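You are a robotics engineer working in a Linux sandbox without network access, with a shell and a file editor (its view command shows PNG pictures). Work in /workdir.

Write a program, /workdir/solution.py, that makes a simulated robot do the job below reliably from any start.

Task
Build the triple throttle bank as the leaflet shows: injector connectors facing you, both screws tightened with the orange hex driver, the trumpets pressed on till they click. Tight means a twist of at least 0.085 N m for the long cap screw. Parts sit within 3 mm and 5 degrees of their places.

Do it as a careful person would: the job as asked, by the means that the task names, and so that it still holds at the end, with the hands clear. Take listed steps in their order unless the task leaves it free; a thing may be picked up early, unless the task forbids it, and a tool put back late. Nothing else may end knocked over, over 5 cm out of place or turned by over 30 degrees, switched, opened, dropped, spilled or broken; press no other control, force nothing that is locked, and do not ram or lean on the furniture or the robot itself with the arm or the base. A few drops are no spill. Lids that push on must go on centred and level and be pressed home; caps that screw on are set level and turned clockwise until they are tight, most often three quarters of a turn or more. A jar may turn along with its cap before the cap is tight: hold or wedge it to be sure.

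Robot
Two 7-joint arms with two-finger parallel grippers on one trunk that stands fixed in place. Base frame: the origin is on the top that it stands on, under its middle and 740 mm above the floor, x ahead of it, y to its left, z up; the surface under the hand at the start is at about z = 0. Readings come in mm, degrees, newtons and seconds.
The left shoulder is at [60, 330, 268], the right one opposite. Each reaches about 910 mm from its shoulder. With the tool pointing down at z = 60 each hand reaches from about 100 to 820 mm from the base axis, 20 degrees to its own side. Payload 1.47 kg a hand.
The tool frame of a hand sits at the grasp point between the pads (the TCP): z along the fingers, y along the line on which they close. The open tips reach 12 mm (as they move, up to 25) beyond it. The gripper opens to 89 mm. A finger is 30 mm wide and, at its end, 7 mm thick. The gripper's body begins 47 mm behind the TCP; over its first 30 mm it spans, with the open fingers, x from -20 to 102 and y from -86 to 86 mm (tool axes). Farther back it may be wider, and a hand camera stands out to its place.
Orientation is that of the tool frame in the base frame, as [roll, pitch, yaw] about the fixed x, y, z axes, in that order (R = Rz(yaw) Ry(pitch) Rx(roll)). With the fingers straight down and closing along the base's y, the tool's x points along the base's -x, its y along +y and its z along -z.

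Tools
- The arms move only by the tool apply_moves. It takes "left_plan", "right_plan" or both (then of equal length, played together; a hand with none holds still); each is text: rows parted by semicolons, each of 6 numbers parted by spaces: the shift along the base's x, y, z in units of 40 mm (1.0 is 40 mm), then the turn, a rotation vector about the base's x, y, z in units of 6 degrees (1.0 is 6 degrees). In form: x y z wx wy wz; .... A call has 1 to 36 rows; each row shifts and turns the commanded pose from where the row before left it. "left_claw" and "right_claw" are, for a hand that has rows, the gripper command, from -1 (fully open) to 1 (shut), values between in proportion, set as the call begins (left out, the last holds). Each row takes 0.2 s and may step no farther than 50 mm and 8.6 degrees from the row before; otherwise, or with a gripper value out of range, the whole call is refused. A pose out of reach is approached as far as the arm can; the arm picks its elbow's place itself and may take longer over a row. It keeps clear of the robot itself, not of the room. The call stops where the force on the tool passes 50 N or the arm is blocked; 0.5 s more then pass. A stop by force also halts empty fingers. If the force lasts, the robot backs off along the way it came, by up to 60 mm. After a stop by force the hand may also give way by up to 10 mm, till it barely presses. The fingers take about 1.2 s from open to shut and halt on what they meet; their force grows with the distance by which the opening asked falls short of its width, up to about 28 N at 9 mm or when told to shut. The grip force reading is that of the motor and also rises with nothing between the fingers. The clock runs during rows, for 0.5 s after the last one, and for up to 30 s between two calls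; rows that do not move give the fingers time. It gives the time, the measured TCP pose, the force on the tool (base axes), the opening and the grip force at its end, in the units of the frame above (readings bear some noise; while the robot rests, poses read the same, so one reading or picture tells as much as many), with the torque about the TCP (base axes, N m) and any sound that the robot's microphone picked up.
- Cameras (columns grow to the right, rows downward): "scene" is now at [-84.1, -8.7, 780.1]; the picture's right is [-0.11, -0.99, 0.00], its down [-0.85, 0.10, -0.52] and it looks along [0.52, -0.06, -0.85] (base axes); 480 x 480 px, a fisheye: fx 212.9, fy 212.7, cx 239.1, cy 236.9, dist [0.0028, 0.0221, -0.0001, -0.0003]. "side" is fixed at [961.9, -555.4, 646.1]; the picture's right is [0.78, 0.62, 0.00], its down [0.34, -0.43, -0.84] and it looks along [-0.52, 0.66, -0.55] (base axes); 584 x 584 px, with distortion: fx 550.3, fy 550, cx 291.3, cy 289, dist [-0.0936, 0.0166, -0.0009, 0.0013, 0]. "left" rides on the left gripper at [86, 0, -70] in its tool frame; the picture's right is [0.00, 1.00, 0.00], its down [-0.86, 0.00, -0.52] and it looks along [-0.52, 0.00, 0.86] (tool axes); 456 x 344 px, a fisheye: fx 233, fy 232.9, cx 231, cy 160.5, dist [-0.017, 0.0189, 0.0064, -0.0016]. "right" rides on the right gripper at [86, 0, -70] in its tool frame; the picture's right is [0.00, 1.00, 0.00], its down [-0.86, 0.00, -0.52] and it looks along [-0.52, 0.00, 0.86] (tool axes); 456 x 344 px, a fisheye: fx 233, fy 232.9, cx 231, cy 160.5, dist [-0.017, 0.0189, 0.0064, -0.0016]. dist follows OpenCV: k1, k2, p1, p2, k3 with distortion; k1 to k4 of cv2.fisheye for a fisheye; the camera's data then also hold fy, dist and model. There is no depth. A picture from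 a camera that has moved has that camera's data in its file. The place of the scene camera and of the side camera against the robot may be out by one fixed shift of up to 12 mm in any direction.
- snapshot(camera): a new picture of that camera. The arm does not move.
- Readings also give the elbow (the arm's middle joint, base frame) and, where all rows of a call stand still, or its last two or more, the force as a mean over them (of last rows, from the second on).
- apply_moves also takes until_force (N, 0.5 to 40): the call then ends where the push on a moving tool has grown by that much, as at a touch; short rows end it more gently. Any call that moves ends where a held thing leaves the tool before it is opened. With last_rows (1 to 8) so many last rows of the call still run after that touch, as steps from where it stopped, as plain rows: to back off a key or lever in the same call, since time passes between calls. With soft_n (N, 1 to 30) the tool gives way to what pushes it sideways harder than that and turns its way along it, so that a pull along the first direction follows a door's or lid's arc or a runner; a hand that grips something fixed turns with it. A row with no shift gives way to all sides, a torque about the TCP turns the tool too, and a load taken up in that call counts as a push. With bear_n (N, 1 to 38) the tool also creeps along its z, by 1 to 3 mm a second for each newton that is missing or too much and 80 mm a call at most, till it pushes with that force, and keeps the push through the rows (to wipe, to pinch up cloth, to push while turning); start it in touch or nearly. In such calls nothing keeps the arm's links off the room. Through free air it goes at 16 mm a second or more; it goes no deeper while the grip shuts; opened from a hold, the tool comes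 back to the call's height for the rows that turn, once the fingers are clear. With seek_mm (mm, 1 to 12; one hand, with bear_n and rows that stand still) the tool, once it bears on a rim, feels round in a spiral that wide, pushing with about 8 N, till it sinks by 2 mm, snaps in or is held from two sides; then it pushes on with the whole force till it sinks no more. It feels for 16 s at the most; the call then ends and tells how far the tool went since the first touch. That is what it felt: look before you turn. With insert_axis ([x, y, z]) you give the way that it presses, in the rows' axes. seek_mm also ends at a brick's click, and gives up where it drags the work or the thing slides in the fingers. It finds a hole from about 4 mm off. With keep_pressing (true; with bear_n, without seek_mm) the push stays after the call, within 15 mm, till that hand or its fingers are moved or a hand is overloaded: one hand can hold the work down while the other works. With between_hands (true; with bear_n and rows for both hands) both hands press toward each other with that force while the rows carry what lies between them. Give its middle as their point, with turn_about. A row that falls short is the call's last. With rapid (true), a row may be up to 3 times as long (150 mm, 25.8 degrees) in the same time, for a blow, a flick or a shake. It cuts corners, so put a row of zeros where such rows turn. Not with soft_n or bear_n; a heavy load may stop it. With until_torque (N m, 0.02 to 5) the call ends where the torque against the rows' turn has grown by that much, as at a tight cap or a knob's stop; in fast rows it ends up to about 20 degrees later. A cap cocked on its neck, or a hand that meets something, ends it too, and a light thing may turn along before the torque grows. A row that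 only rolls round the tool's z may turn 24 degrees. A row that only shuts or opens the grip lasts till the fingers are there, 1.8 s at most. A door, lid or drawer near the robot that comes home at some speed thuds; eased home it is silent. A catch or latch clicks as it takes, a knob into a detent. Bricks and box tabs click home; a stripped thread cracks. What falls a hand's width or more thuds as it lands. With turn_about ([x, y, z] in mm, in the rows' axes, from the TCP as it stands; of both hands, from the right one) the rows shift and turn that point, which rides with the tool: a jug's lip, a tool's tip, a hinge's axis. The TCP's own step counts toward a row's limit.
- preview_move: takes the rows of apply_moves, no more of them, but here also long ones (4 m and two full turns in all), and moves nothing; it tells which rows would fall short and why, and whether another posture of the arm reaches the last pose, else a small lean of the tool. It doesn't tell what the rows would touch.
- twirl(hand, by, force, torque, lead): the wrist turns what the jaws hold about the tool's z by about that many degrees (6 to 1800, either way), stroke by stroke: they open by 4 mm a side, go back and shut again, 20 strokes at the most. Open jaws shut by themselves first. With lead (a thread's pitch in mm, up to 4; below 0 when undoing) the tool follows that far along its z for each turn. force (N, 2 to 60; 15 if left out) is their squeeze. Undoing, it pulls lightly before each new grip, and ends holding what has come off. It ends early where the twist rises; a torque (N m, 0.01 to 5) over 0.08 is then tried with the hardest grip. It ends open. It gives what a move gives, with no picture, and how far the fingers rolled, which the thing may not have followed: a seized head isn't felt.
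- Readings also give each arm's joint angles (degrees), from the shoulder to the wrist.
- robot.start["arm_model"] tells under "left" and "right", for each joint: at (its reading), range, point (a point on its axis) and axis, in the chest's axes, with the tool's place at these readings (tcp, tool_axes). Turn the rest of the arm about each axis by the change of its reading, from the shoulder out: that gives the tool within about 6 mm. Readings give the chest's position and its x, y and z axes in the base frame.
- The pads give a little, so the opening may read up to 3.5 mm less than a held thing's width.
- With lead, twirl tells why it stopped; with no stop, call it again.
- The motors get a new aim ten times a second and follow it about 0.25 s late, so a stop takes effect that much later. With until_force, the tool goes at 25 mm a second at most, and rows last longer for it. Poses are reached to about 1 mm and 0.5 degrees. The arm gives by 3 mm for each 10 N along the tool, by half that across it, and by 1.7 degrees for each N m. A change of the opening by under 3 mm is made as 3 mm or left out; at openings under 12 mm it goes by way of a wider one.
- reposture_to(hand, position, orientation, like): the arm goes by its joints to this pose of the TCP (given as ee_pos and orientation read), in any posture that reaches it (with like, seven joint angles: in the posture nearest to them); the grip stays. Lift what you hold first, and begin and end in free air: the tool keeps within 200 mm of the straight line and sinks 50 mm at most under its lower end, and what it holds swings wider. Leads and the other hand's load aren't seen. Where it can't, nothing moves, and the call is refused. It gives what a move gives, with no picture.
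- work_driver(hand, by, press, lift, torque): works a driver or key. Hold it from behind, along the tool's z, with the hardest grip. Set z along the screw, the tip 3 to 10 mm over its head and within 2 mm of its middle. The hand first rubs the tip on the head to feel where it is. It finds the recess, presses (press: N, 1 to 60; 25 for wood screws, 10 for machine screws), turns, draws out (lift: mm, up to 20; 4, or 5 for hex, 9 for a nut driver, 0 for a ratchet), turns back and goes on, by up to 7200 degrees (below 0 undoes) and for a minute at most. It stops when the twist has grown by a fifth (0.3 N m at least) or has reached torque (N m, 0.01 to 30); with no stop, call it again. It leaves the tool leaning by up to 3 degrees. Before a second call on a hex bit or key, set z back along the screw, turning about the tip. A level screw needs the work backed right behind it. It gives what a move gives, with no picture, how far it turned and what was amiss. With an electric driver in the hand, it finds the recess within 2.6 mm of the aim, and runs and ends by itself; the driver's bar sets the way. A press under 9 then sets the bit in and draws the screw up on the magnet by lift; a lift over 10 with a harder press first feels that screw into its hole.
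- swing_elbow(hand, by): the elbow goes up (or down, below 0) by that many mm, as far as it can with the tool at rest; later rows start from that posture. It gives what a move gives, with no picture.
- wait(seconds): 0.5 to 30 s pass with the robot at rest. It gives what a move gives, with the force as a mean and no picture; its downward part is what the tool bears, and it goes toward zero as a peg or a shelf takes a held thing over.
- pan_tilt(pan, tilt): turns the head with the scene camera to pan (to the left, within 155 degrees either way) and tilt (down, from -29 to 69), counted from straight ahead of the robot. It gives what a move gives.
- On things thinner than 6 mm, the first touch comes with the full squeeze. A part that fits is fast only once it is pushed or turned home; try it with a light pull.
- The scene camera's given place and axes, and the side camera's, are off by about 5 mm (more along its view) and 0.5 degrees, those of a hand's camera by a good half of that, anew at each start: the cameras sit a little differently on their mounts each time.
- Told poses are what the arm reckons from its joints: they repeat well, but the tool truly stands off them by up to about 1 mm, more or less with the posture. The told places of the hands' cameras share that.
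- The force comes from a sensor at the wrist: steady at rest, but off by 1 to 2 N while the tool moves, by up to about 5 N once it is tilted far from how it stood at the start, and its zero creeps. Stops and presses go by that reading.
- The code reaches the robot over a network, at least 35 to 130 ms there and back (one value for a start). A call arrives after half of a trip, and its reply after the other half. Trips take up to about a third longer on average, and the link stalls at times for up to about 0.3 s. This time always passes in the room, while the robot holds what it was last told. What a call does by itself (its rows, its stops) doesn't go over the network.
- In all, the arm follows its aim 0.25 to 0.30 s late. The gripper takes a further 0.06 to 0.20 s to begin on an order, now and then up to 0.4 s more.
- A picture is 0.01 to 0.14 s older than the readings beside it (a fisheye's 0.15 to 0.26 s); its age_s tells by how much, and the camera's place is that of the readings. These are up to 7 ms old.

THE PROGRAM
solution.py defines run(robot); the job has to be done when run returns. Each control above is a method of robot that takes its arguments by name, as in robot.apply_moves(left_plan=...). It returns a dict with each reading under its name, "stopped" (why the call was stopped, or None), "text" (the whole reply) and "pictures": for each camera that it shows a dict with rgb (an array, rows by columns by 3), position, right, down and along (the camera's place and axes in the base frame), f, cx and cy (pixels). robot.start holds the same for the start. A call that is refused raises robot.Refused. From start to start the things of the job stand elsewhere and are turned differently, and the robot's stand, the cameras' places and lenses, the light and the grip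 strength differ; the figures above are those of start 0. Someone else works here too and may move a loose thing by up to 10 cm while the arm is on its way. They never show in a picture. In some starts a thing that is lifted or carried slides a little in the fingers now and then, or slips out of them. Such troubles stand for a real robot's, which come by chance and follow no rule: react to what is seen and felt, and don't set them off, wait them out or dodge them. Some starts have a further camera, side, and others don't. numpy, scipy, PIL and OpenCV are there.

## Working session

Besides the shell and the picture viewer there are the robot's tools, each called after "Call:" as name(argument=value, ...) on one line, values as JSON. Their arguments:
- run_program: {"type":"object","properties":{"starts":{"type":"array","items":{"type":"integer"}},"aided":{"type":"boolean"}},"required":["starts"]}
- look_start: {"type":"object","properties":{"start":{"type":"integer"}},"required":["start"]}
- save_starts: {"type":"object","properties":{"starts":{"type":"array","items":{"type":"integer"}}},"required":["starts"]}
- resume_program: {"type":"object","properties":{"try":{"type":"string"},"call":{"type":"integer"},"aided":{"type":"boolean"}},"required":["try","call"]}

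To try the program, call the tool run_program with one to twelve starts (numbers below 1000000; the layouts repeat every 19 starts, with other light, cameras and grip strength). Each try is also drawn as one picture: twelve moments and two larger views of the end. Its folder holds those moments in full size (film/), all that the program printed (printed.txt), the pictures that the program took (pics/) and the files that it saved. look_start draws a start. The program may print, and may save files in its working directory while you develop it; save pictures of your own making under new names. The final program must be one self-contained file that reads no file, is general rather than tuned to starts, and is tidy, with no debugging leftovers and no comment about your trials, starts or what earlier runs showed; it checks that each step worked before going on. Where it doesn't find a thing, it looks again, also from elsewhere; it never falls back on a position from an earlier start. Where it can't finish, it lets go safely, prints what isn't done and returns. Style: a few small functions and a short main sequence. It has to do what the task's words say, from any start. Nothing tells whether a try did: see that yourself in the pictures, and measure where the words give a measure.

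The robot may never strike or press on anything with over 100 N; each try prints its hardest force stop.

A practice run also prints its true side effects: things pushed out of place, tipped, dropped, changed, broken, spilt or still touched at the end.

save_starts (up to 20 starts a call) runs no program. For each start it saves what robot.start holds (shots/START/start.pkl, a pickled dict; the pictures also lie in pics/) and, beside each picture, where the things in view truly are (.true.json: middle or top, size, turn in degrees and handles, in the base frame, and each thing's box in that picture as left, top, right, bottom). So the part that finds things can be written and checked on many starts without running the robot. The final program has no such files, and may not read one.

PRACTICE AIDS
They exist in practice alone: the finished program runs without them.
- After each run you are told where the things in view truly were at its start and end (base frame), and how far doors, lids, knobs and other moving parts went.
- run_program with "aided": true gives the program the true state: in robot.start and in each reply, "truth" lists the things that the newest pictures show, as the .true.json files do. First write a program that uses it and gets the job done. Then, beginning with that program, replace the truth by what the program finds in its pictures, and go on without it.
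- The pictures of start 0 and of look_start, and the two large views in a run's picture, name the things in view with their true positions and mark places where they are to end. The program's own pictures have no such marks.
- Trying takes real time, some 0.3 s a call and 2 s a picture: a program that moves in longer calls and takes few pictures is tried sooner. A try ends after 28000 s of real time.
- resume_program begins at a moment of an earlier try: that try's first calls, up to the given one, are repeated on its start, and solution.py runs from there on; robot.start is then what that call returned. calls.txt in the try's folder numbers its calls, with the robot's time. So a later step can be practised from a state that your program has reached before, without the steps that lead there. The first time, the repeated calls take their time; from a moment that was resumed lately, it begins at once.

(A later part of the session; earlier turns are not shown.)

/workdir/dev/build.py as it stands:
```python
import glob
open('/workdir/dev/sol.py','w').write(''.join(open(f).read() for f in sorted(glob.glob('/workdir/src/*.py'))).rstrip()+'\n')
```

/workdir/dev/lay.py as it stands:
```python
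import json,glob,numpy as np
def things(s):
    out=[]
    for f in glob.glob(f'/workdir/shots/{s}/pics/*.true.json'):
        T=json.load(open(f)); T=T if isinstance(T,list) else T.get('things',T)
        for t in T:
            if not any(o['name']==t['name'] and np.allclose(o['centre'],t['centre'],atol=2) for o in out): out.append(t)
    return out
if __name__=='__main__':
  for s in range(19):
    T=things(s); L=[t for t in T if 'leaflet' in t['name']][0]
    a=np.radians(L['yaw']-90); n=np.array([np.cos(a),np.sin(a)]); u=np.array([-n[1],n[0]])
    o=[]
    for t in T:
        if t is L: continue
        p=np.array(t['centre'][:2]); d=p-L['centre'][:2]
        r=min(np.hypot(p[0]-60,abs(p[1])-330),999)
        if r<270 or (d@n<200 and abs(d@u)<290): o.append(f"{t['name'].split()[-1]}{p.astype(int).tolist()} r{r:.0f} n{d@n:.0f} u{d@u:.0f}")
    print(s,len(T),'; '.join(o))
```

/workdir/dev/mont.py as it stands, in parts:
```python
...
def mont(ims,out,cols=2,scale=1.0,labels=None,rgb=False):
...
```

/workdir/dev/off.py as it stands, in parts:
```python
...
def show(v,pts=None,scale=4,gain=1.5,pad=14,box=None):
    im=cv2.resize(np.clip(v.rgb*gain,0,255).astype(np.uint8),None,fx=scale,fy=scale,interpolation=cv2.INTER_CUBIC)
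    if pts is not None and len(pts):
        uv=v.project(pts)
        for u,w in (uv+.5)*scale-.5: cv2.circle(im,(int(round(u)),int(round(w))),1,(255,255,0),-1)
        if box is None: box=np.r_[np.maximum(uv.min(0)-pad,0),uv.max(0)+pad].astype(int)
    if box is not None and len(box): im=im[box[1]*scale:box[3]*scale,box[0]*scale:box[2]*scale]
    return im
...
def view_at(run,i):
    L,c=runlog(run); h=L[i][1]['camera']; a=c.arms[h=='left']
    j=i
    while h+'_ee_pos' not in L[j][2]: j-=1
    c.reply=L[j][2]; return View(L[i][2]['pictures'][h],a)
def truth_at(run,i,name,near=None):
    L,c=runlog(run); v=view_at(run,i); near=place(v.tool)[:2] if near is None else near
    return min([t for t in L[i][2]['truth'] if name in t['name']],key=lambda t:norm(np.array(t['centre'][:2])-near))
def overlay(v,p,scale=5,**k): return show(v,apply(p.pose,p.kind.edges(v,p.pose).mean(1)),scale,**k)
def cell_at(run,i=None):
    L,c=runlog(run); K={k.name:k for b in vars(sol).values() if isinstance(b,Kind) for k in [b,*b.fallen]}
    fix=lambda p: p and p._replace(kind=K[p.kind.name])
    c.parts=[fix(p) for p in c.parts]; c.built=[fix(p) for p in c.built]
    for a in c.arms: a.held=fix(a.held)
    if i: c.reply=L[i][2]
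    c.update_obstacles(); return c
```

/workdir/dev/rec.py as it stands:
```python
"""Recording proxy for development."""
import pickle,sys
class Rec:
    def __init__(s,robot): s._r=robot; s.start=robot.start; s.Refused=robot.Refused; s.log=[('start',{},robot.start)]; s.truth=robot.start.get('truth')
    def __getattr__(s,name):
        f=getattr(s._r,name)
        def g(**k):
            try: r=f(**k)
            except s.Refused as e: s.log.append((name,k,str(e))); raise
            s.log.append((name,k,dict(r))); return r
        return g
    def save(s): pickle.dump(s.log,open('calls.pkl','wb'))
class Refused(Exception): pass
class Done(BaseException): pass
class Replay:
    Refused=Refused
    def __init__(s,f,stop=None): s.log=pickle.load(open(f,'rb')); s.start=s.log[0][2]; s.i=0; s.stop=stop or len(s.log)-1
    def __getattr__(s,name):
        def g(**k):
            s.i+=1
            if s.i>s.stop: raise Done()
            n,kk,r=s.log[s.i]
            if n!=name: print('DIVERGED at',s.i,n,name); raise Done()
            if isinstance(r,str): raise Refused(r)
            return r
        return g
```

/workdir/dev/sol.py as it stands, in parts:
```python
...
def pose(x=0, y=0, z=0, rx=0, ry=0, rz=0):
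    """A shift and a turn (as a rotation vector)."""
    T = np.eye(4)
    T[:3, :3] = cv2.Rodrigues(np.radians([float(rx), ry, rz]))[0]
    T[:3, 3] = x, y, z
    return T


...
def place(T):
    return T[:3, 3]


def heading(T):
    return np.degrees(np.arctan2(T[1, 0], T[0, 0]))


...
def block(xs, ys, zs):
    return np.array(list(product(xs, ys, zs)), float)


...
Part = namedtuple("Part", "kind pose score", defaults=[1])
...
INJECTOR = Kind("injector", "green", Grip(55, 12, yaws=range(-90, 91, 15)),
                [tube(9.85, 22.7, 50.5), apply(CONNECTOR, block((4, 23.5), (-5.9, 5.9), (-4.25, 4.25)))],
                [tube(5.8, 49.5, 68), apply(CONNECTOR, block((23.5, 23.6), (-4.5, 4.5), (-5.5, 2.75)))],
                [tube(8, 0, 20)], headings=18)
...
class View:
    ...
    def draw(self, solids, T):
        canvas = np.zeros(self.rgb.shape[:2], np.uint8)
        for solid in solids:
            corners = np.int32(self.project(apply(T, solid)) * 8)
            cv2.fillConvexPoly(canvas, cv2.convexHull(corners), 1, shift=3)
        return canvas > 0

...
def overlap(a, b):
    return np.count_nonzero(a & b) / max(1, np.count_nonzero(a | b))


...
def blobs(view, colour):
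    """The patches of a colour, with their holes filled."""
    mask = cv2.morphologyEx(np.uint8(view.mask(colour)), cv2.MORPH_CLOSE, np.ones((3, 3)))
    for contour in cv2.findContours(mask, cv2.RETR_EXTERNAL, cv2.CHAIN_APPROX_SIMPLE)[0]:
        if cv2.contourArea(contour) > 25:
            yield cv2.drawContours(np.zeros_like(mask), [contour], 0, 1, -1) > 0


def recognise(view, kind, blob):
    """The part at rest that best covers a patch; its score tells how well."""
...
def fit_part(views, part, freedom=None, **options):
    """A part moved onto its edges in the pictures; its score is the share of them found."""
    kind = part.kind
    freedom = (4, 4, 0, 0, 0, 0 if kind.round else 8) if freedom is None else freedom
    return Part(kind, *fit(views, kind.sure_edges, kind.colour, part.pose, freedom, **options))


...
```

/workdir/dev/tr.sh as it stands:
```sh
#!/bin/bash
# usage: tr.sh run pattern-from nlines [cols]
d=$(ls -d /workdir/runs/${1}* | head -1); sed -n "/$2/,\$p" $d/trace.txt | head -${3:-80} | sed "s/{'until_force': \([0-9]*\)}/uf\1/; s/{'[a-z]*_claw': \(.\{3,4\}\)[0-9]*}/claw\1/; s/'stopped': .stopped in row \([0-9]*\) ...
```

Call:
run_program(starts=[2,8,7,9], aided=true)

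```text
start 2: the program ran to its end; ended at 1602 s after 926 calls; force stops 0; side effects: none; picture: runs/036_start2/film.png
truly, at the start (base frame, mm): seat seal middle [481.0, -207.0, 6.0], turned 26.0 degrees; rail injector middle [482.0, -442.0, 34.0], turned 102.0 degrees; seat seal middle [616.0, -122.0, 6.0], turned -103.0 degrees; rail injector middle [610.0, -223.0, 34.0], turned 153.0 degrees; seat seal middle [221.0, -348.0, 6.0], turned -172.0 degrees; rail injector middle [299.0, -462.0, 34.0], turned -89.0 degrees; rail spacer middle [581.0, -294.0, 15.0], turned 137.0 degrees; rail spacer middle [526.0, -110.0, 15.0], turned 101.0 degrees; fuel rail middle [604.0, 64.0, 16.0], turned 94.0 degrees; long cap screw middle [490.0, 203.0, 30.0], turned 90.0 degrees; long cap screw middle [490.0, 247.0, 30.0], turned 90.0 degrees; intake trumpet middle [426.0, 152.0, 23.0], turned -34.0 degrees; intake trumpet middle [285.0, 290.0, 23.0], turned 53.0 degrees; intake trumpet middle [390.0, 268.0, 23.0], turned 78.0 degrees; triple bank leaflet middle [228.0, -74.0, 133.0], turned 97.0 degrees; large hex driver middle [570.0, 325.0, 80.0], turned 90.0 degrees
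truly, at the end (base frame, mm): seat seal middle [450.0, -25.0, 51.0], turned -61.0 degrees; rail injector middle [457.0, -25.0, 69.0], turned 90.0 degrees; seat seal middle [450.0, -105.0, 51.0], turned -104.0 degrees; rail injector middle [457.0, 55.0, 69.0], turned 90.0 degrees; seat seal middle [450.0, 55.0, 51.0], turned -170.0 degrees; rail injector middle [457.0, -105.0, 69.0], turned 90.0 degrees; rail spacer middle [475.0, -65.0, 75.0], turned 138.0 degrees; rail spacer middle [475.0, 15.0, 75.0], turned 101.0 degrees; fuel rail middle [462.0, -13.0, 106.0], turned 90.0 degrees; long cap screw middle [475.0, 15.0, 76.0], turned 86.0 degrees; long cap screw middle [475.0, -65.0, 76.0], turned 72.0 degrees; intake trumpet middle [400.0, -105.0, 98.0], turned 72.0 degrees; intake trumpet middle [400.0, 55.0, 98.0], turned 38.0 degrees; intake trumpet middle [400.0, -25.0, 98.0], turned 78.0 degrees; large hex driver middle [568.0, 325.0, 80.0], turned 91.0 degrees
Trouble: no injector could be picked up.
Trouble: no injector could be picked up.

start 8: the program ran to its end; ended at 1359 s after 843 calls; force stops 0; side effects: none; picture: runs/036_start8/film.png
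truly, at the start (base frame, mm): seat seal middle [600.0, -117.0, 6.0], turned -31.0 degrees; rail injector middle [468.0, -214.0, 34.0], turned -9.0 degrees; seat seal middle [332.0, -153.0, 6.0], turned 15.0 degrees; rail injector middle [524.0, -292.0, 34.0], turned 92.0 degrees; seat seal middle [538.0, -72.0, 6.0], turned -99.0 degrees; rail injector middle [601.0, -179.0, 34.0], turned -108.0 degrees; rail spacer middle [587.0, -322.0, 15.0], turned 154.0 degrees; rail spacer middle [511.0, -185.0, 15.0], turned 2.0 degrees; fuel rail middle [532.0, 108.0, 16.0], turned 81.0 degrees; long cap screw middle [490.0, 303.0, 30.0], turned 90.0 degrees; long cap screw middle [490.0, 347.0, 30.0], turned 90.0 degrees; intake trumpet middle [566.0, 286.0, 23.0], turned -76.0 degrees; intake trumpet middle [273.0, 294.0, 23.0], turned 13.0 degrees; intake trumpet middle [432.0, 419.0, 23.0], turned 160.0 degrees; triple bank leaflet middle [180.0, 32.0, 133.0], turned 90.0 degrees; large hex driver middle [570.0, 425.0, 80.0], turned 90.0 degrees
truly, at the end (base frame, mm): seat seal middle [450.0, -5.0, 51.0], turned -91.0 degrees; rail injector middle [457.0, -5.0, 69.0], turned 90.0 degrees; seat seal middle [450.0, 155.0, 51.0], turned 16.0 degrees; rail injector middle [457.0, 155.0, 69.0], turned 89.0 degrees; seat seal middle [450.0, 75.0, 51.0], turned -134.0 degrees; rail injector middle [457.0, 75.0, 69.0], turned 89.0 degrees; rail spacer middle [475.0, 115.0, 75.0], turned 154.0 degrees; rail spacer middle [475.0, 35.0, 75.0], turned -12.0 degrees; fuel rail middle [462.0, 87.0, 106.0], turned 90.0 degrees; long cap screw middle [475.0, 115.0, 76.0], turned 71.0 degrees; long cap screw middle [475.0, 35.0, 76.0], turned 92.0 degrees; intake trumpet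 middle [400.0, -5.0, 98.0], turned -75.0 degrees; intake trumpet middle [400.0, 155.0, 98.0], turned -2.0 degrees; intake trumpet middle [400.0, 75.0, 98.0], turned 145.0 degrees; large hex driver middle [568.0, 425.0, 80.0], turned 91.0 degrees

start 7: the program ran to its end; ended at 1509 s after 1337 calls; force stops 0; side effects: none; picture: runs/036_start7/film.png
truly, at the start (base frame, mm): seat seal middle [610.0, -118.0, 6.0], turned 53.0 degrees; rail injector middle [300.0, -322.0, 34.0], turned 9.0 degrees; seat seal middle [488.0, -360.0, 6.0], turned -12.0 degrees; rail injector middle [545.0, -303.0, 34.0], turned 119.0 degrees; seat seal middle [617.0, 49.0, 6.0], turned 19.0 degrees; rail injector middle [442.0, -244.0, 34.0], turned 71.0 degrees; rail spacer middle [487.0, -278.0, 15.0], turned 38.0 degrees; rail spacer middle [316.0, -110.0, 15.0], turned 173.0 degrees; fuel rail middle [532.0, -44.0, 16.0], turned 83.0 degrees; long cap screw middle [490.0, 203.0, 30.0], turned 90.0 degrees; long cap screw middle [490.0, 247.0, 30.0], turned 90.0 degrees; intake trumpet middle [384.0, 202.0, 23.0], turned 22.0 degrees; intake trumpet middle [276.0, 266.0, 23.0], turned 45.0 degrees; intake trumpet middle [267.0, 416.0, 23.0], turned -137.0 degrees; large hex driver middle [570.0, 325.0, 80.0], turned 90.0 degrees; triple bank leaflet middle [175.0, -36.0, 133.0], turned 86.0 degrees
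truly, at the end (base frame, mm): seat seal middle [450.0, -25.0, 51.0], turned 70.0 degrees; rail injector middle [300.0, -322.0, 34.0], turned 9.0 degrees; seat seal middle [450.0, -105.0, 51.0], turned -15.0 degrees; rail injector middle [545.0, -303.0, 34.0], turned 119.0 degrees; seat seal middle [450.0, 55.0, 51.0], turned 36.0 degrees; rail injector middle [442.0, -244.0, 34.0], turned 71.0 degrees; rail spacer middle [487.0, -278.0, 15.0], turned 38.0 degrees; rail spacer middle [316.0, -110.0, 15.0], turned 173.0 degrees; fuel rail middle [522.0, -109.0, 28.0], turned 98.0 degrees; long cap screw middle [490.0, 203.0, 30.0], turned 90.0 degrees; long cap screw middle [490.0, 247.0, 30.0], turned 90.0 degrees; intake trumpet middle [384.0, 202.0, 23.0], turned 22.0 degrees; intake trumpet middle [276.0, 266.0, 23.0], turned 45.0 degrees; intake trumpet middle [267.0, 416.0, 23.0], turned -137.0 degrees; large hex driver middle [570.0, 325.0, 80.0], turned 90.0 degrees
Trouble: the seal has shifted in the fingers.
Trouble: the rail slipped out of the fingers.
Trouble: no rail could be picked up.
Trouble: no rail could be picked up.
Trouble: no rail could be picked up.
Trouble: no rail could be picked up.
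Trouble: no rail could be picked up.
Trouble: no rail could be picked up.
Trouble: no rail could be picked up.
Trouble: no rail could be picked up.
Trouble: no rail could be picked up.
Not done: making room round the rail, the injectors, the spacers, the rail, putting the screws in, tightening the screws, putting the driver back, setting the connectors straight, the trumpets

start 9: the program ran to its end; ended at 1505 s after 829 calls; force stops 0; side effects: none; picture: runs/036_start9/film.png
truly, at the start (base frame, mm): seat seal middle [460.0, -194.0, 6.0], turned 111.0 degrees; rail injector middle [322.0, -237.0, 34.0], turned -50.0 degrees; seat seal middle [508.0, -331.0, 6.0], turned -29.0 degrees; rail injector middle [544.0, -273.0, 34.0], turned 84.0 degrees; seat seal middle [513.0, -160.0, 6.0], turned -80.0 degrees; rail injector middle [626.0, -271.0, 34.0], turned -139.0 degrees; rail spacer middle [509.0, -204.0, 15.0], turned 58.0 degrees; rail spacer middle [598.0, -404.0, 15.0], turned -120.0 degrees; fuel rail middle [545.0, 32.0, 16.0], turned -109.0 degrees; long cap screw middle [490.0, 203.0, 30.0], turned 90.0 degrees; long cap screw middle [490.0, 247.0, 30.0], turned 90.0 degrees; intake trumpet middle [404.0, 218.0, 23.0], turned -141.0 degrees; intake trumpet middle [311.0, 331.0, 23.0], turned -160.0 degrees; intake trumpet middle [569.0, 213.0, 23.0], turned -38.0 degrees; large hex driver middle [570.0, 325.0, 80.0], turned 90.0 degrees; triple bank leaflet middle [180.0, -61.0, 133.0], turned 90.0 degrees
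truly, at the end (base frame, mm): seat seal middle [450.0, -25.0, 51.0], turned 20.0 degrees; rail injector middle [457.0, -25.0, 69.0], turned 90.0 degrees; seat seal middle [450.0, 55.0, 51.0], turned -59.0 degrees; rail injector middle [457.0, -105.0, 70.0], turned 90.0 degrees; seat seal middle [450.0, -105.0, 52.0], turned -93.0 degrees; rail injector middle [458.0, 55.0, 69.0], turned 89.0 degrees; rail spacer middle [475.0, -65.0, 75.0], turned 42.0 degrees; rail spacer middle [475.0, 15.0, 75.0], turned -120.0 degrees; fuel rail middle [462.0, -13.0, 106.0], turned 89.0 degrees; long cap screw middle [475.0, -65.0, 76.0], turned 76.0 degrees; long cap screw middle [475.0, 15.0, 76.0], turned 73.0 degrees; intake trumpet middle [400.0, -25.0, 98.0], turned -126.0 degrees; intake trumpet middle [400.0, 55.0, 98.0], turned -159.0 degrees; intake trumpet middle [400.0, -105.0, 98.0], turned -23.0 degrees; large hex driver middle [570.0, 325.0, 80.0], turned 89.0 degrees
Trouble: the driver has slid askew in the fingers.
```

```bash
cd /workdir; cat /tmp/dry30.txt; grep -n "rail" runs/036_start7/trace.txt | head -60 | cut -c1-200
```

```text
19 ok {'link': (12, 'injector[ 302 -271]h-40l0'), 'j6': (27, 'spacer[ 357 -101]h60l0')} takes 15
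20 ok {'link': (11, 'injector[ 200 -352]h-59l30'), 'j6': (27, 'seal[ 443 -205]h123l0')} takes 18
21 ok {'link': (-1, 'injector[ 317 -478]h68l0'), 'j6': (14, 'seal[ 250 -365]h-135l20')} takes 16
22 ok {'link': (13, 'trumpet[312 315]h-19l0'), 'j6': (22, 'seal[ 326 -193]h-170l0')} takes 15
23 ok {'link': (16, 'seal[ 557 -496]h-10l0'), 'j6': (28, 'rail[400 480]h30l0')} takes 16
24 ok {'link': (5, 'injector[ 288 -394]h-138l10'), 'j6': (22, 'seal[ 343 -220]h166l0')} takes 18
25 ok {'link': (4, 'spacer[ 649 -555]h-32l20'), 'j6': (18, 'injector[ 216 -385]h145l30')} takes 17
26 ok {'link': (-1, 'injector[ 311 -296]h-64l0'), 'j6': (15, 'trumpet[253 432]h-155l15')} takes 18
27 ok {'link': (16, 'trumpet[246 302]h74l20'), 'j6': (23, 'seal[ 323 -137]h-158l0')} takes 17
28 ok {'link': (13, 'trumpet[317 332]h-72l0'), 'j6': (26, 'seal[ 431 -220]h-40l0')} takes 15
29 ok {'link': (9, 'injector[ 308 -301]h-30l0'), 'j6': (28, 'seal[ 480 -320]h0l0')} takes 17
30 ok {'link': (8, 'trumpet[259 304]h-173l10'), 'j6': (18, 'trumpet[259 304]h-173l10')} takes 18
31 ok {'link': (12, 'spacer[ 247 -280]h145l20'), 'j6': (9, 'spacer[ 247 -280]h145l20')} takes 17
32 ok {'link': (7, 'seal[ 613 -464]h-40l0'), 'j6': (24, 'seal[ 311 -408]h87l0')} takes 15
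33 ok {'link': (16, 'trumpet[289 435]h-89l10'), 'j6': (26, 'seal[ 376 -110]h-148l0')} takes 17
34 ok {'link': (12, 'spacer[ 241 -322]h-14l20'), 'j6': (22, 'seal[ 356 -211]h17l0')} takes 16
35 ok {'link': (5, 'injector[ 222 -335]h24l20'), 'j6': (28, 'trumpet[405 386]h1l0')} takes 17
36 ok {'link': (17, 'fit_seal'), 'j6': (25, 'seal[ 435 -292]h158l0')} takes 16
37 ok {'link': (0, 'injector[ 274 -330]h-52l10'), 'j6': (11, 'trumpet[272 395]h-144l15')} takes 18
38 ok {'link': (2, 'injector[ 308 -255]h167l0'), 'j6': (27, 'spacer[362 -96]h-141l0')} takes 15
39 ok {'link': (7, 'injector[ 547 -535]h-142l0'), 'j6': (2, 'trumpet[247 336]h169l20')} takes 18
40 ok {'link': (11, 'injector[ 298 -460]h-164l10'), 'j6': (28, 'trumpet[394 273]h-93l0')} takes 17
41 ok {'link': (16, '<lambda>'), 'j6': (23, 'seal[ 345 -168]h-174l0')} takes 15
42 ok {'link': (14, 'seal[ 590 -462]h138l0'), 'j6': (27, 'trumpet[364 250]h59l0')} takes 15
43 ok {'link': (20, 'trumpet[284 316]h19l10'), 'j6': (22, 'seal[ 337 -214]h87l0')} takes 17
44 ok {'link': (4, 'fit_spacer'), 'j6': (19, 'spacer[ 648 -567]h98l30')} takes 17
45 ok {'link': (2, 'rail[536 -73]h1l0'), 'j6': (25, 'spacer[293 -97]h-81l0')} takes 17
46 ok {'link': (29, 'fit_seal'), 'j6': (22, 'seal[ 325 -163]h-164l0')} takes 17
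47 ok {'link': (12, 'trumpet[302 311]h-158l0'), 'j6': (28, 'seal[ 456 -205]h98l0')} takes 15
48 ok {'link': (11, 'fit_seal'), 'j6': (19, 'seal[ 198 -352]h97l30')} takes 18
49 ok {'link': (2, 'spacer[ 341 -237]h-163l0'), 'j6': (25, 'spacer[ 341 -237]h-163l0')} takes 18
50 ok {'link': (8, 'spacer[ 222 -325]h98l20'), 'j6': (26, 'spacer[ 398 -437]h134l0')} takes 17
51 ok {'link': (8, 'injector[ 333 -565]h89l0'), 'j6': (23, 'seal[ 334 -450]h88l0')} takes 16
52 ok {'link': (7, 'trumpet[292 440]h-154l10'), 'j6': (16, 'trumpet[292 440]h-154l10')} takes 16
53 ok {'link': (5, 'spacer[ 206 -344]h19l20'), 'j6': (22, 'seal[ 357 -204]h172l0')} takes 16
54 ok {'link': (13, 'injector[ 237 -328]h128l20'), 'j6': (27, 'spacer[ 431 -355]h-112l0')} takes 17
55 ok {'link': (11, 'seal[ 245 -404]h-118l20'), 'j6': (14, 'seal[ 230 -269]h154l20')} takes 17
56 ok {'link': (2, 'injector[ 275 -317]h-129l10'), 'j6': (21, 'trumpet[290 403]h-132l10')} takes 17
363:  > fetch  rail
365:    > sight right rail[520.1 -55.2 0.0 h-7.0] s0.59
368:      = fit_part () rail[517.6 -55.5 0.0 h-8.0] s0.66 -> rail[518.0 -56.1 -0.0 h-7.7] s0.69
369:    < sight rail[518.0 -56.1 -0.0 h-7.7] s0.69
370:    > plan_grasp right rail[518.0 -56.1 -0.0 h-7.7] s0.69
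372:    > close_in right rail[518.0 -56.1 -0.0 h-7.7] s0.69 [-0.0 20.0 42.0 h90.0]
375:      #280 look TRUE rail [532.0, -44.0, 16.0] y83.0 t0
376:      = fit_part () rail[518.0 -56.1 -0.0 h-7.7] s0.69 -> rail[517.9 -55.2 -0.0 h-8.0] s0.68
382:      #287 look TRUE rail [532.0, -44.0, 16.0] y83.0 t0
383:      = fit_part () rail[517.9 -55.2 -0.0 h-8.0] s0.68 -> rail[518.0 -55.4 -0.0 h-8.0] s0.64
384:    < close_in rail[518.0 -55.4 -0.0 h-8.0] s0.64
385:    > take right rail[518.0 -55.4 -0.0 h-8.0] s0.64 [-0.0 20.0 42.0 h90.0]
391:      #294 look TRUE rail [532.0, -44.0, 16.0] y82.0 t0
392:      = fit_part () rail[518.0 -55.4 -0.0 h-8.0] s0.64 -> rail[517.5 -55.1 -0.0 h-8.7] s0.65
398:    < resting_place rail[560.0 -480.0 0.0 h0.0] s1.00
401:      #300 HELD rail err(tool) [ 58.4 -56.4  85.3] tilt 90 dyaw 14 w 0.0
402:      ! check_hold the rail slipped out of the fingers
403:    REFUSED reposture_to {'hand': 'right', 'position': [560.2408200927329, -460.4911538915763, 150.0], 'orientation': [-179.99999999989825, 1.7424986877866023e-09, 90.56868911214414], 'like': [30.
404:    ! put_back the rail slipped out of the fingers
405:  ! make_room the rail slipped out of the fingers
406:PRINT Trouble: the rail slipped out of the fingers.
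423:  > fetch  rail
424:    > sight right rail[520.9 -121.6 0.0 h-170.5] s0.32
426:      #322 look TRUE rail [522.0, -109.0, 28.0] y98.0 t90
427:      = fit_part () rail[519.5 -123.1 0.0 h9.5] s0.44 -> rail[518.7 -121.9 -0.0 h9.1] s0.31
428:    < sight rail[518.7 -121.9 -0.0 h9.1] s0.31
429:    > plan_grasp right rail[518.7 -121.9 -0.0 h9.1] s0.31
431:    > close_in right rail[518.7 -121.9 -0.0 h9.1] s0.31 [-0.0 -0.0 42.0 h90.0]
434:      #326 look TRUE rail [522.0, -109.0, 28.0] y98.0 t90
435:      = fit_part () rail[518.7 -121.9 -0.0 h9.1] s0.31 -> rail[518.1 -122.5 -0.0 h8.7] s0.38
436:    > sight right rail[511.6 -85.3 -0.0 h9.0] s0.49
439:      = fit_part () rail[519.2 -123.0 0.0 h9.5] s0.43 -> rail[518.3 -121.6 -0.0 h9.1] s0.37
440:    < sight rail[518.3 -121.6 -0.0 h9.1] s0.37
441:    > plan_grasp right rail[518.3 -121.6 -0.0 h9.1] s0.37
443:    > close_in right rail[518.3 -121.6 -0.0 h9.1] s0.37 [-0.0 0.0 42.0 h90.0]
446:      #333 look TRUE rail [522.0, -109.0, 28.0] y98.0 t90
447:      = fit_part () rail[518.3 -121.6 -0.0 h9.1] s0.37 -> rail[517.8 -122.4 -0.0 h8.6] s0.40
448:    > sight right rail[511.6 -86.0 0.0 h8.5] s0.50
451:      = fit_part () rail[519.5 -123.0 0.0 h9.5] s0.43 -> rail[518.4 -121.4 -0.0 h9.0] s0.40
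452:    < sight rail[518.4 -121.4 -0.0 h9.0] s0.40
453:    > plan_grasp right rail[518.4 -121.4 -0.0 h9.0] s0.40
455:    > close_in right rail[518.4 -121.4 -0.0 h9.0] s0.40 [-0.0 -0.0 42.0 h90.0]
458:      #340 look TRUE rail [522.0, -109.0, 28.0] y98.0 t90
459:      = fit_part () rail[518.4 -121.4 -0.0 h9.0] s0.40 -> rail[517.9 -122.4 -0.0 h8.7] s0.39
460:    > sight right rail[511.6 -86.9 0.0 h9.0] s0.49
463:      = fit_part () rail[519.2 -122.4 0.0 h9.5] s0.44 -> rail[518.3 -120.9 -0.0 h9.1] s0.35
464:    < sight rail[518.3 -120.9 -0.0 h9.1] s0.35
465:    > plan_grasp right rail[518.3 -120.9 -0.0 h9.1] s0.35
467:    > close_in right rail[518.3 -120.9 -0.0 h9.1] s0.35 [-0.0 -0.0 42.0 h90.0]
470:      #347 look TRUE rail [522.0, -109.0, 28.0] y98.0 t90
471:      = fit_part () rail[518.3 -120.9 -0.0 h9.1] s0.35 -> rail[517.6 -122.4 -0.0 h8.6] s0.41
474:      #351 look TRUE rail [522.0, -109.0, 28.0] y98.0 t90
475:      = fit_part () rail[517.6 -122.4 -0.0 h8.6] s0.41 -> rail[517.9 -122.4 -0.0 h8.7] s0.38
490:    > sight right rail[519.1 -120.8 -0.0 h10.0] s0.31
492:      #373 look TRUE rail [522.0, -109.0, 28.0] y98.0 t90
493:      = fit_part () rail[519.4 -121.9 0.0 h9.5] s0.44 -> rail[518.6 -122.0 -0.0 h9.1] s0.32
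494:    < sight rail[518.6 -122.0 -0.0 h9.1] s0.32
495:    > plan_grasp right rail[518.6 -122.0 -0.0 h9.1] s0.32
497:    > close_in right rail[518.6 -122.0 -0.0 h9.1] s0.32 [-0.0 -0.0 42.0 h90.0]
500:      #377 look TRUE rail [522.0, -109.0, 28.0] y98.0 t90
```

View /workdir/runs/036_start7/film.png

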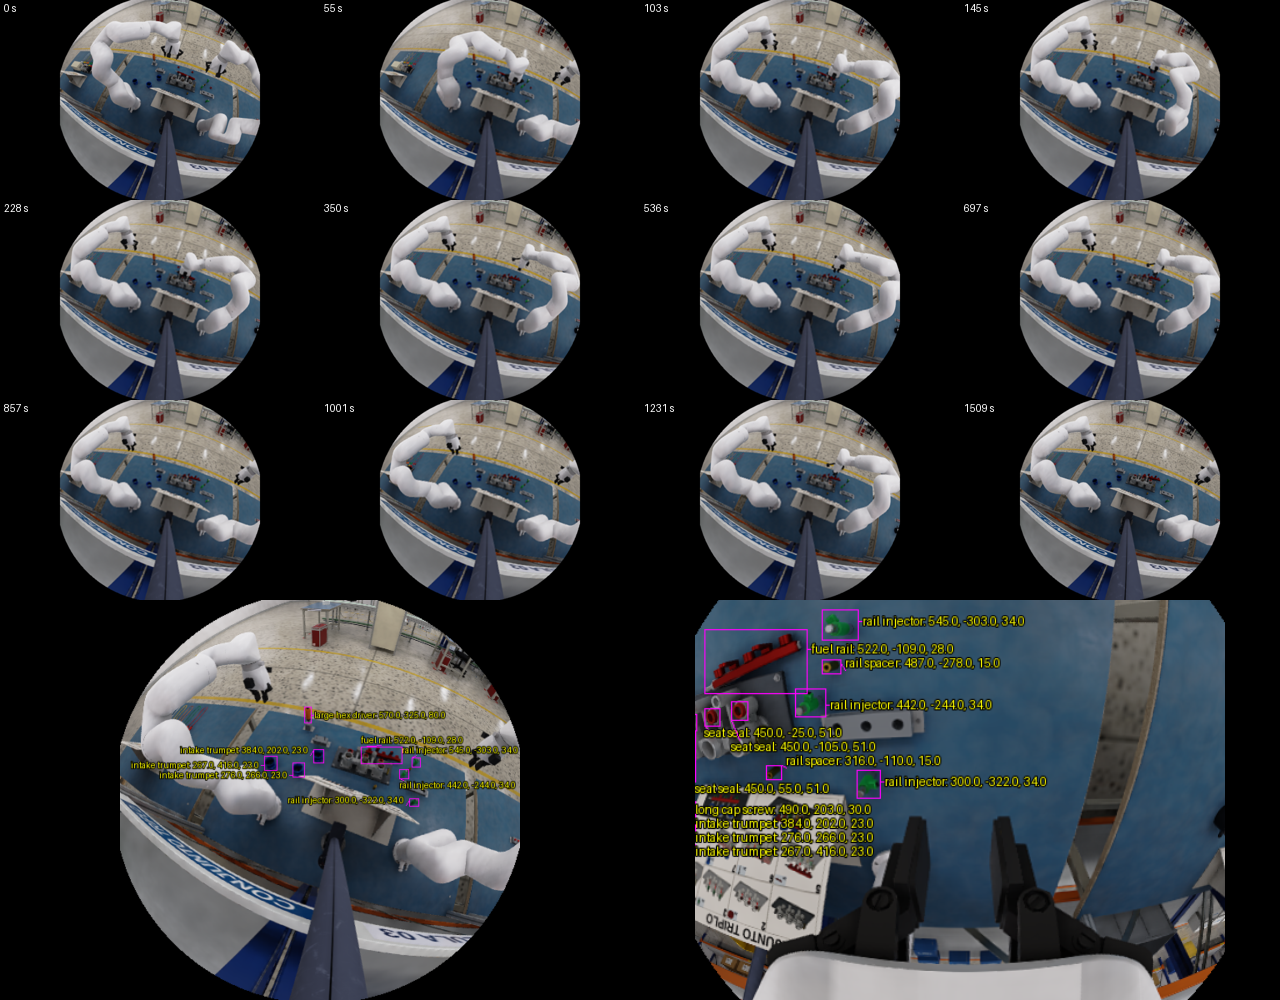

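```bash
cd /workdir/dev && cat drops.py; python3 drops.py 034_start1 034_start9 034_start11 034_start8 035_start1 035_start7 035_start16 035_start12 036_start7 036_start9 036_start2 036_start8 2>&1 | cut -c1-220 | head -70; for r in 034_start1 034_start9 035_start1 035_start7 035_start16 036_start7 036_start9; do echo $r $(grep -c "> take" ../runs/$r/trace.txt) takes; grep PRINT ../runs/$r/trace.txt | uniq -c; done
```

```text
"""Where things were dropped and where they landed."""
import sys; sys.path.insert(0,'/workdir/dev')
from off import *
for d in sorted(sum([glob.glob(f'/workdir/runs/{a}*') for a in sys.argv[1:]],[])):
    L=load(d+'/calls.pkl'); seen=set()
    for i,(n,k,r) in enumerate(L):
        if not isinstance(r,dict): continue
        if 'left the tool' in str(r.get('stopped')) and not any('claw' in x for x in k):
            h='left' if 'left hand' in r['stopped'] else 'right'; j=i-1
            while h+'_ee_pos' not in L[j][2]: j-=1
            print(d.split('/')[-1],f'#{i}',n,np.round(L[j][2][h+'_ee_pos']),'->',np.round(r[h+'_ee_pos']),'w',L[j][2][h+'_width'],r[h+'_width'],r.get('heard'))
        for t in r.get('truth') or []:
            if t['tilt']>25 and t['foot_top_z'][0]<32 and (key:=(t['name'],tuple(np.round(np.array(t['centre'])/8)))) not in seen:
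                seen.add(key); print('     lying',f'#{i}',t['name'],t['centre'],'tilt',t['tilt'])
034_start1 #83 apply_moves [554. -95.  38.] -> [554. -95. 107.] w 21.6 20.0 None
034_start1 #198 apply_moves [ 579. -254.  108.] -> [ 579. -254.   88.] w 22.0 20.5 None
034_start9 #892 apply_moves [569. 212.  61.] -> [569. 211. 128.] w 53.3 27.6 None
035_start1 #136 reposture_to [ 545. -150.  108.] -> [509. -91. 111.] w 22.0 20.9 None
     lying #469 rail spacer [513.0, -277.0, 14.0] tilt 86
035_start7 #470 reposture_to [ 488. -277.  118.] -> [ 488. -277.  118.] w 8.4 0.0 None
     lying #470 rail spacer [497.0, -280.0, 7.0] tilt 90
036_start7 #134 apply_moves [449. -24.  83.] -> [450. -24.  76.] w 21.2 21.2 None
036_start7 #298 reposture_to [521. -36. 151.] -> [ 568. -171.  138.] w 18.0 0.0 thud
     lying #298 fuel rail [522.0, -109.0, 28.0] tilt 90
034_start1 6 takes
      1 PRINT Trouble: the seal slipped out of the fingers.
      5 PRINT Trouble: there is no room to mount the seal.
      1 PRINT Not done: the seals, the injectors, the spacers, the rail, putting the screws in, tightening the screws, putting the driver back, setting the connectors straight, the trumpets
034_start9 18 takes
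      1 PRINT Trouble: the injector does not go in.
      1 PRINT Trouble: the screw is not tight.
      1 PRINT Trouble: the trumpet slipped out of the fingers.
035_start1 21 takes
      1 PRINT Trouble: stopped (right hand): the held thing left the tool; the commanded pose is now the measured one.
      1 PRINT Trouble: the seal slipped out of the fingers.
      2 PRINT Trouble: the screw is not tight.
035_start7 12 takes
      2 PRINT Trouble: the seal was missed.
      1 PRINT Trouble: the injector has slid askew in the fingers.
      1 PRINT Trouble: stopped (right hand): the held thing left the tool; the commanded pose is now the measured one.
      1 PRINT Trouble: the spacer slipped out of the fingers.
      6 PRINT Trouble: no spacer could be picked up.
      1 PRINT Not done: the spacers, the rail, putting the screws in, tightening the screws, putting the driver back, setting the connectors straight, the trumpets
035_start16 21 takes
      1 PRINT Trouble: the injector has slid askew in the fingers.
      2 PRINT Trouble: the screw is not tight.
036_start7 5 takes
      1 PRINT Trouble: the seal has shifted in the fingers.
      1 PRINT Trouble: the rail slipped out of the fingers.
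      9 PRINT Trouble: no rail could be picked up.
      1 PRINT Not done: making room round the rail, the injectors, the spacers, the rail, putting the screws in, tightening the screws, putting the driver back, setting the connectors straight, the trumpets
036_start9 16 takes
      1 PRINT Trouble: the driver has slid askew in the fingers.
```

```bash
cd /workdir/dev && ./tr.sh 036_start7 "> take right rail" 22 230; grep -n "PRINT" -B14 ../runs/036_start2/trace.txt | cut -c1-200 | head -60
```

```text
> take right rail[518.0 -55.4 -0.0 h-8.0] s0.64 [-0.0 20.0 42.0 h90.0]
#288 338s r [521.2 -35.5 65.5 h81.9] F [-0.5  0.1 -0.4] w 31.2 uf8 
#289 339s r [521.2 -35.6 67.1 h81.9] F [-0.4  0.5 -0.8] w 31.2 uf8 
#290 340s r [520.2 -34.7 41.5 h81.9] F [-0.4  0.4 -0.1] w 31.2 uf8 
#291 341s r [520.8 -35.9 41.4 h81.9] F [-0.2  0.2 -0.4] w 31.2 uf8 
#292 343s r [520.7 -35.9 41.4 h81.9] F [-0.8 -0.2 -0.1] w 18.0 claw1.0 
#294 look TRUE rail [532.0, -44.0, 16.0] y82.0 t0
= fit_part () rail[518.0 -55.4 -0.0 h-8.0] s0.64 -> rail[517.5 -55.1 -0.0 h-8.7] s0.65
#295 345s r [520.8 -36.1 51.8 h81.9] F [-0.2  0.1 -1.7] w 18.0  
#296 347s r [520.7 -36.2 121.5 h81.9] F [-0.4 -0.1 -2.3] w 18.0  
< fetch right
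> put_back right
> resting_place right
< resting_place rail[560.0 -480.0 0.0 h0.0] s1.00
#297 348s repos r [520.5 -36.4 150.6 h81.8] F [-0.3  0.5 -2.3] w 18.0  
> check_hold right
#300 HELD rail err(tool) [ 58.4 -56.4  85.3] tilt 90 dyaw 14 w 0.0
! check_hold the rail slipped out of the fingers
REFUSED reposture_to {'hand': 'right', 'position': [560.2408200927329, -460.4911538915763, 150.0], 'orientation': [-179.99999999989825, 1.7424986877866023e-09, 90.56868911214414], 'like': [30.0, 20.003079759896508, -48.62489400857
! put_back the rail slipped out of the fingers
! make_room the rail slipped out of the fingers
PRINT Trouble: the rail slipped out of the fingers.
496-    = fit_part () injector[611.2 -217.6 -0.0 h-90.2] s0.35 -> injector[613.1 -218.1 -0.0 h-90.6] s0.36
497-  > sight right injector[608.7 -227.9 -0.0 h71.5] s0.49
498-    #356 423s repos r [588.8 -231.0 207.0 h10.3] F [-0.5 -0.3  0.3] w 23.6  
499-    #358 look TRUE injector [610.0, -223.0, 34.0] y153.0 t0
500-    = fit_part () injector[613.5 -217.1 -0.0 h-100.0] s0.32 -> injector[612.4 -217.9 -0.0 h-92.7] s0.38
501-  < sight injector[612.4 -217.9 -0.0 h-92.7] s0.38
502-  > plan_grasp right injector[612.4 -217.9 -0.0 h-92.7] s0.38
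503-  < plan_grasp ([0.0 0.0 79.9 h90.0] True)
504-  > close_in right injector[612.4 -217.9 -0.0 h-92.7] s0.38 [0.0 0.0 79.9 h90.0]
505-    #359 425s apply r [588.9 -231.1 206.8 h10.2] F [-0.3  0.   0.4] w 23.6 {'right_claw': 0.4606741573033708} 
506-    #360 426s repos r [613.0 -217.5 123.1 h-2.8] F [0.  0.1 0.1] w 23.6  
507-    #362 look TRUE injector [610.0, -223.0, 34.0] y153.0 t0
508-    = fit_part () injector[612.4 -217.9 -0.0 h-92.7] s0.38 -> injector[613.2 -218.3 -0.0 h-91.9] s0.33
509-  ! fetch no injector could be picked up
510:PRINT Trouble: no injector could be picked up.
--
572-    = fit_part () injector[612.7 -218.1 -0.0 h-93.2] s0.40 -> injector[613.5 -218.0 -0.0 h-94.1] s0.35
573-  > sight right injector[609.6 -228.0 0.0 h78.0] s0.48
574-    #398 458s repos r [589.7 -231.1 207.1 h10.4 t0.3] F [-0.4  0.1  0.3] w 23.6  
575-    #400 look TRUE injector [610.0, -223.0, 34.0] y153.0 t0
576-    = fit_part () injector[612.3 -218.3 0.0 h-97.5] s0.33 -> injector[611.0 -217.6 -0.0 h-89.6] s0.28
577-  < sight injector[611.0 -217.6 -0.0 h-89.6] s0.28
578-  > plan_grasp right injector[611.0 -217.6 -0.0 h-89.6] s0.28
579-  < plan_grasp ([0.0 -0.0 79.9 h90.0] True)
580-  > close_in right injector[611.0 -217.6 -0.0 h-89.6] s0.28 [0.0 -0.0 79.9 h90.0]
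581-    #401 460s apply r [589.9 -231.5 206.7 h10.4] F [-0.5 -0.3  0.3] w 23.6 {'right_claw': 0.4606741573033708} 
582-    #402 461s repos r [611.6 -216.6 123.1 h0.3] F [ 0.  -0.2  0.1] w 23.6  
583-    #404 look TRUE injector [610.0, -223.0, 34.0] y153.0 t0
584-    = fit_part () injector[611.0 -217.6 -0.0 h-89.6] s0.28 -> injector[612.9 -217.8 -0.0 h-89.3] s0.38
585-  ! fetch no injector could be picked up
586:PRINT Trouble: no injector could be picked up.
```

```bash
cd /workdir/dev && cat mont.py && cat > t23.py <<'EOF'
from off import *
ims=[]
c=cell_at('036_start2')
for i in (358,362):
    v=view_at('036_start2',i); t=truth_at('036_start2',i,'injector',np.array([610,-223]))
    T=pose(*t['centre'][:2],0,rz=t['yaw']-90)@pose(-7)
    p=Part(INJECTOR,T); ims.append(overlay(v,p,7)); 
    for b in blobs(v,'green'):
        q=recognise(v,INJECTOR,b)
        if q.pose is not None and norm(place(q.pose)-place(T))<30:
            print(i,heading(q.pose),q.score,'true',heading(T),overlap(b,v.draw(INJECTOR.solids,fit_part([v],p).pose)),fit_part([v],p).score); ims.append(overlay(v,q,7))
v=view_at('036_start7',322); ims.append(show(v,block((490,560),(-230,10),(0,45)),4))
v=view_at('036_start7',326); ims.append(show(v,block((490,560),(-230,10),(0,45)),2))
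mont(ims,'../my/t23.png',3)
EOF
python3 t23.py
```

```text
import cv2, numpy as np, sys
def mont(ims,out,cols=2,scale=1.0,labels=None,rgb=False):
    o=[]
    for k,i in enumerate(ims):
        if isinstance(i,str): i=cv2.imread(i)
        elif rgb: i=i[...,::-1]
        i=cv2.resize(np.ascontiguousarray(i),None,fx=scale,fy=scale,interpolation=cv2.INTER_CUBIC if scale>1 else cv2.INTER_AREA)
        if labels: cv2.putText(i,str(labels[k]),(4,14),cv2.FONT_HERSHEY_SIMPLEX,0.45,(0,255,255),1,cv2.LINE_AA)
        o.append(i)
    H=max(i.shape[0] for i in o); W=max(i.shape[1] for i in o)
    o=[np.pad(i,((0,H-i.shape[0]),(0,W-i.shape[1]),(0,0))) for i in o]
    while len(o)%cols: o.append(np.zeros_like(o[0]))
    cv2.imwrite(out,np.vstack([np.hstack(o[k:k+cols]) for k in range(0,len(o),cols)]))
if __name__=='__main__':
    mont(sys.argv[4:],sys.argv[1],int(sys.argv[2]),float(sys.argv[3]),[a.split('/')[-1] for a in sys.argv[4:]])
358 -100.0 0.6013179571663921 true 63.0 0.6336134453781512 0.9583333333333334
362 76.0 0.6903323262839879 true 63.0 0.7351097178683386 0.9078947368421053
```

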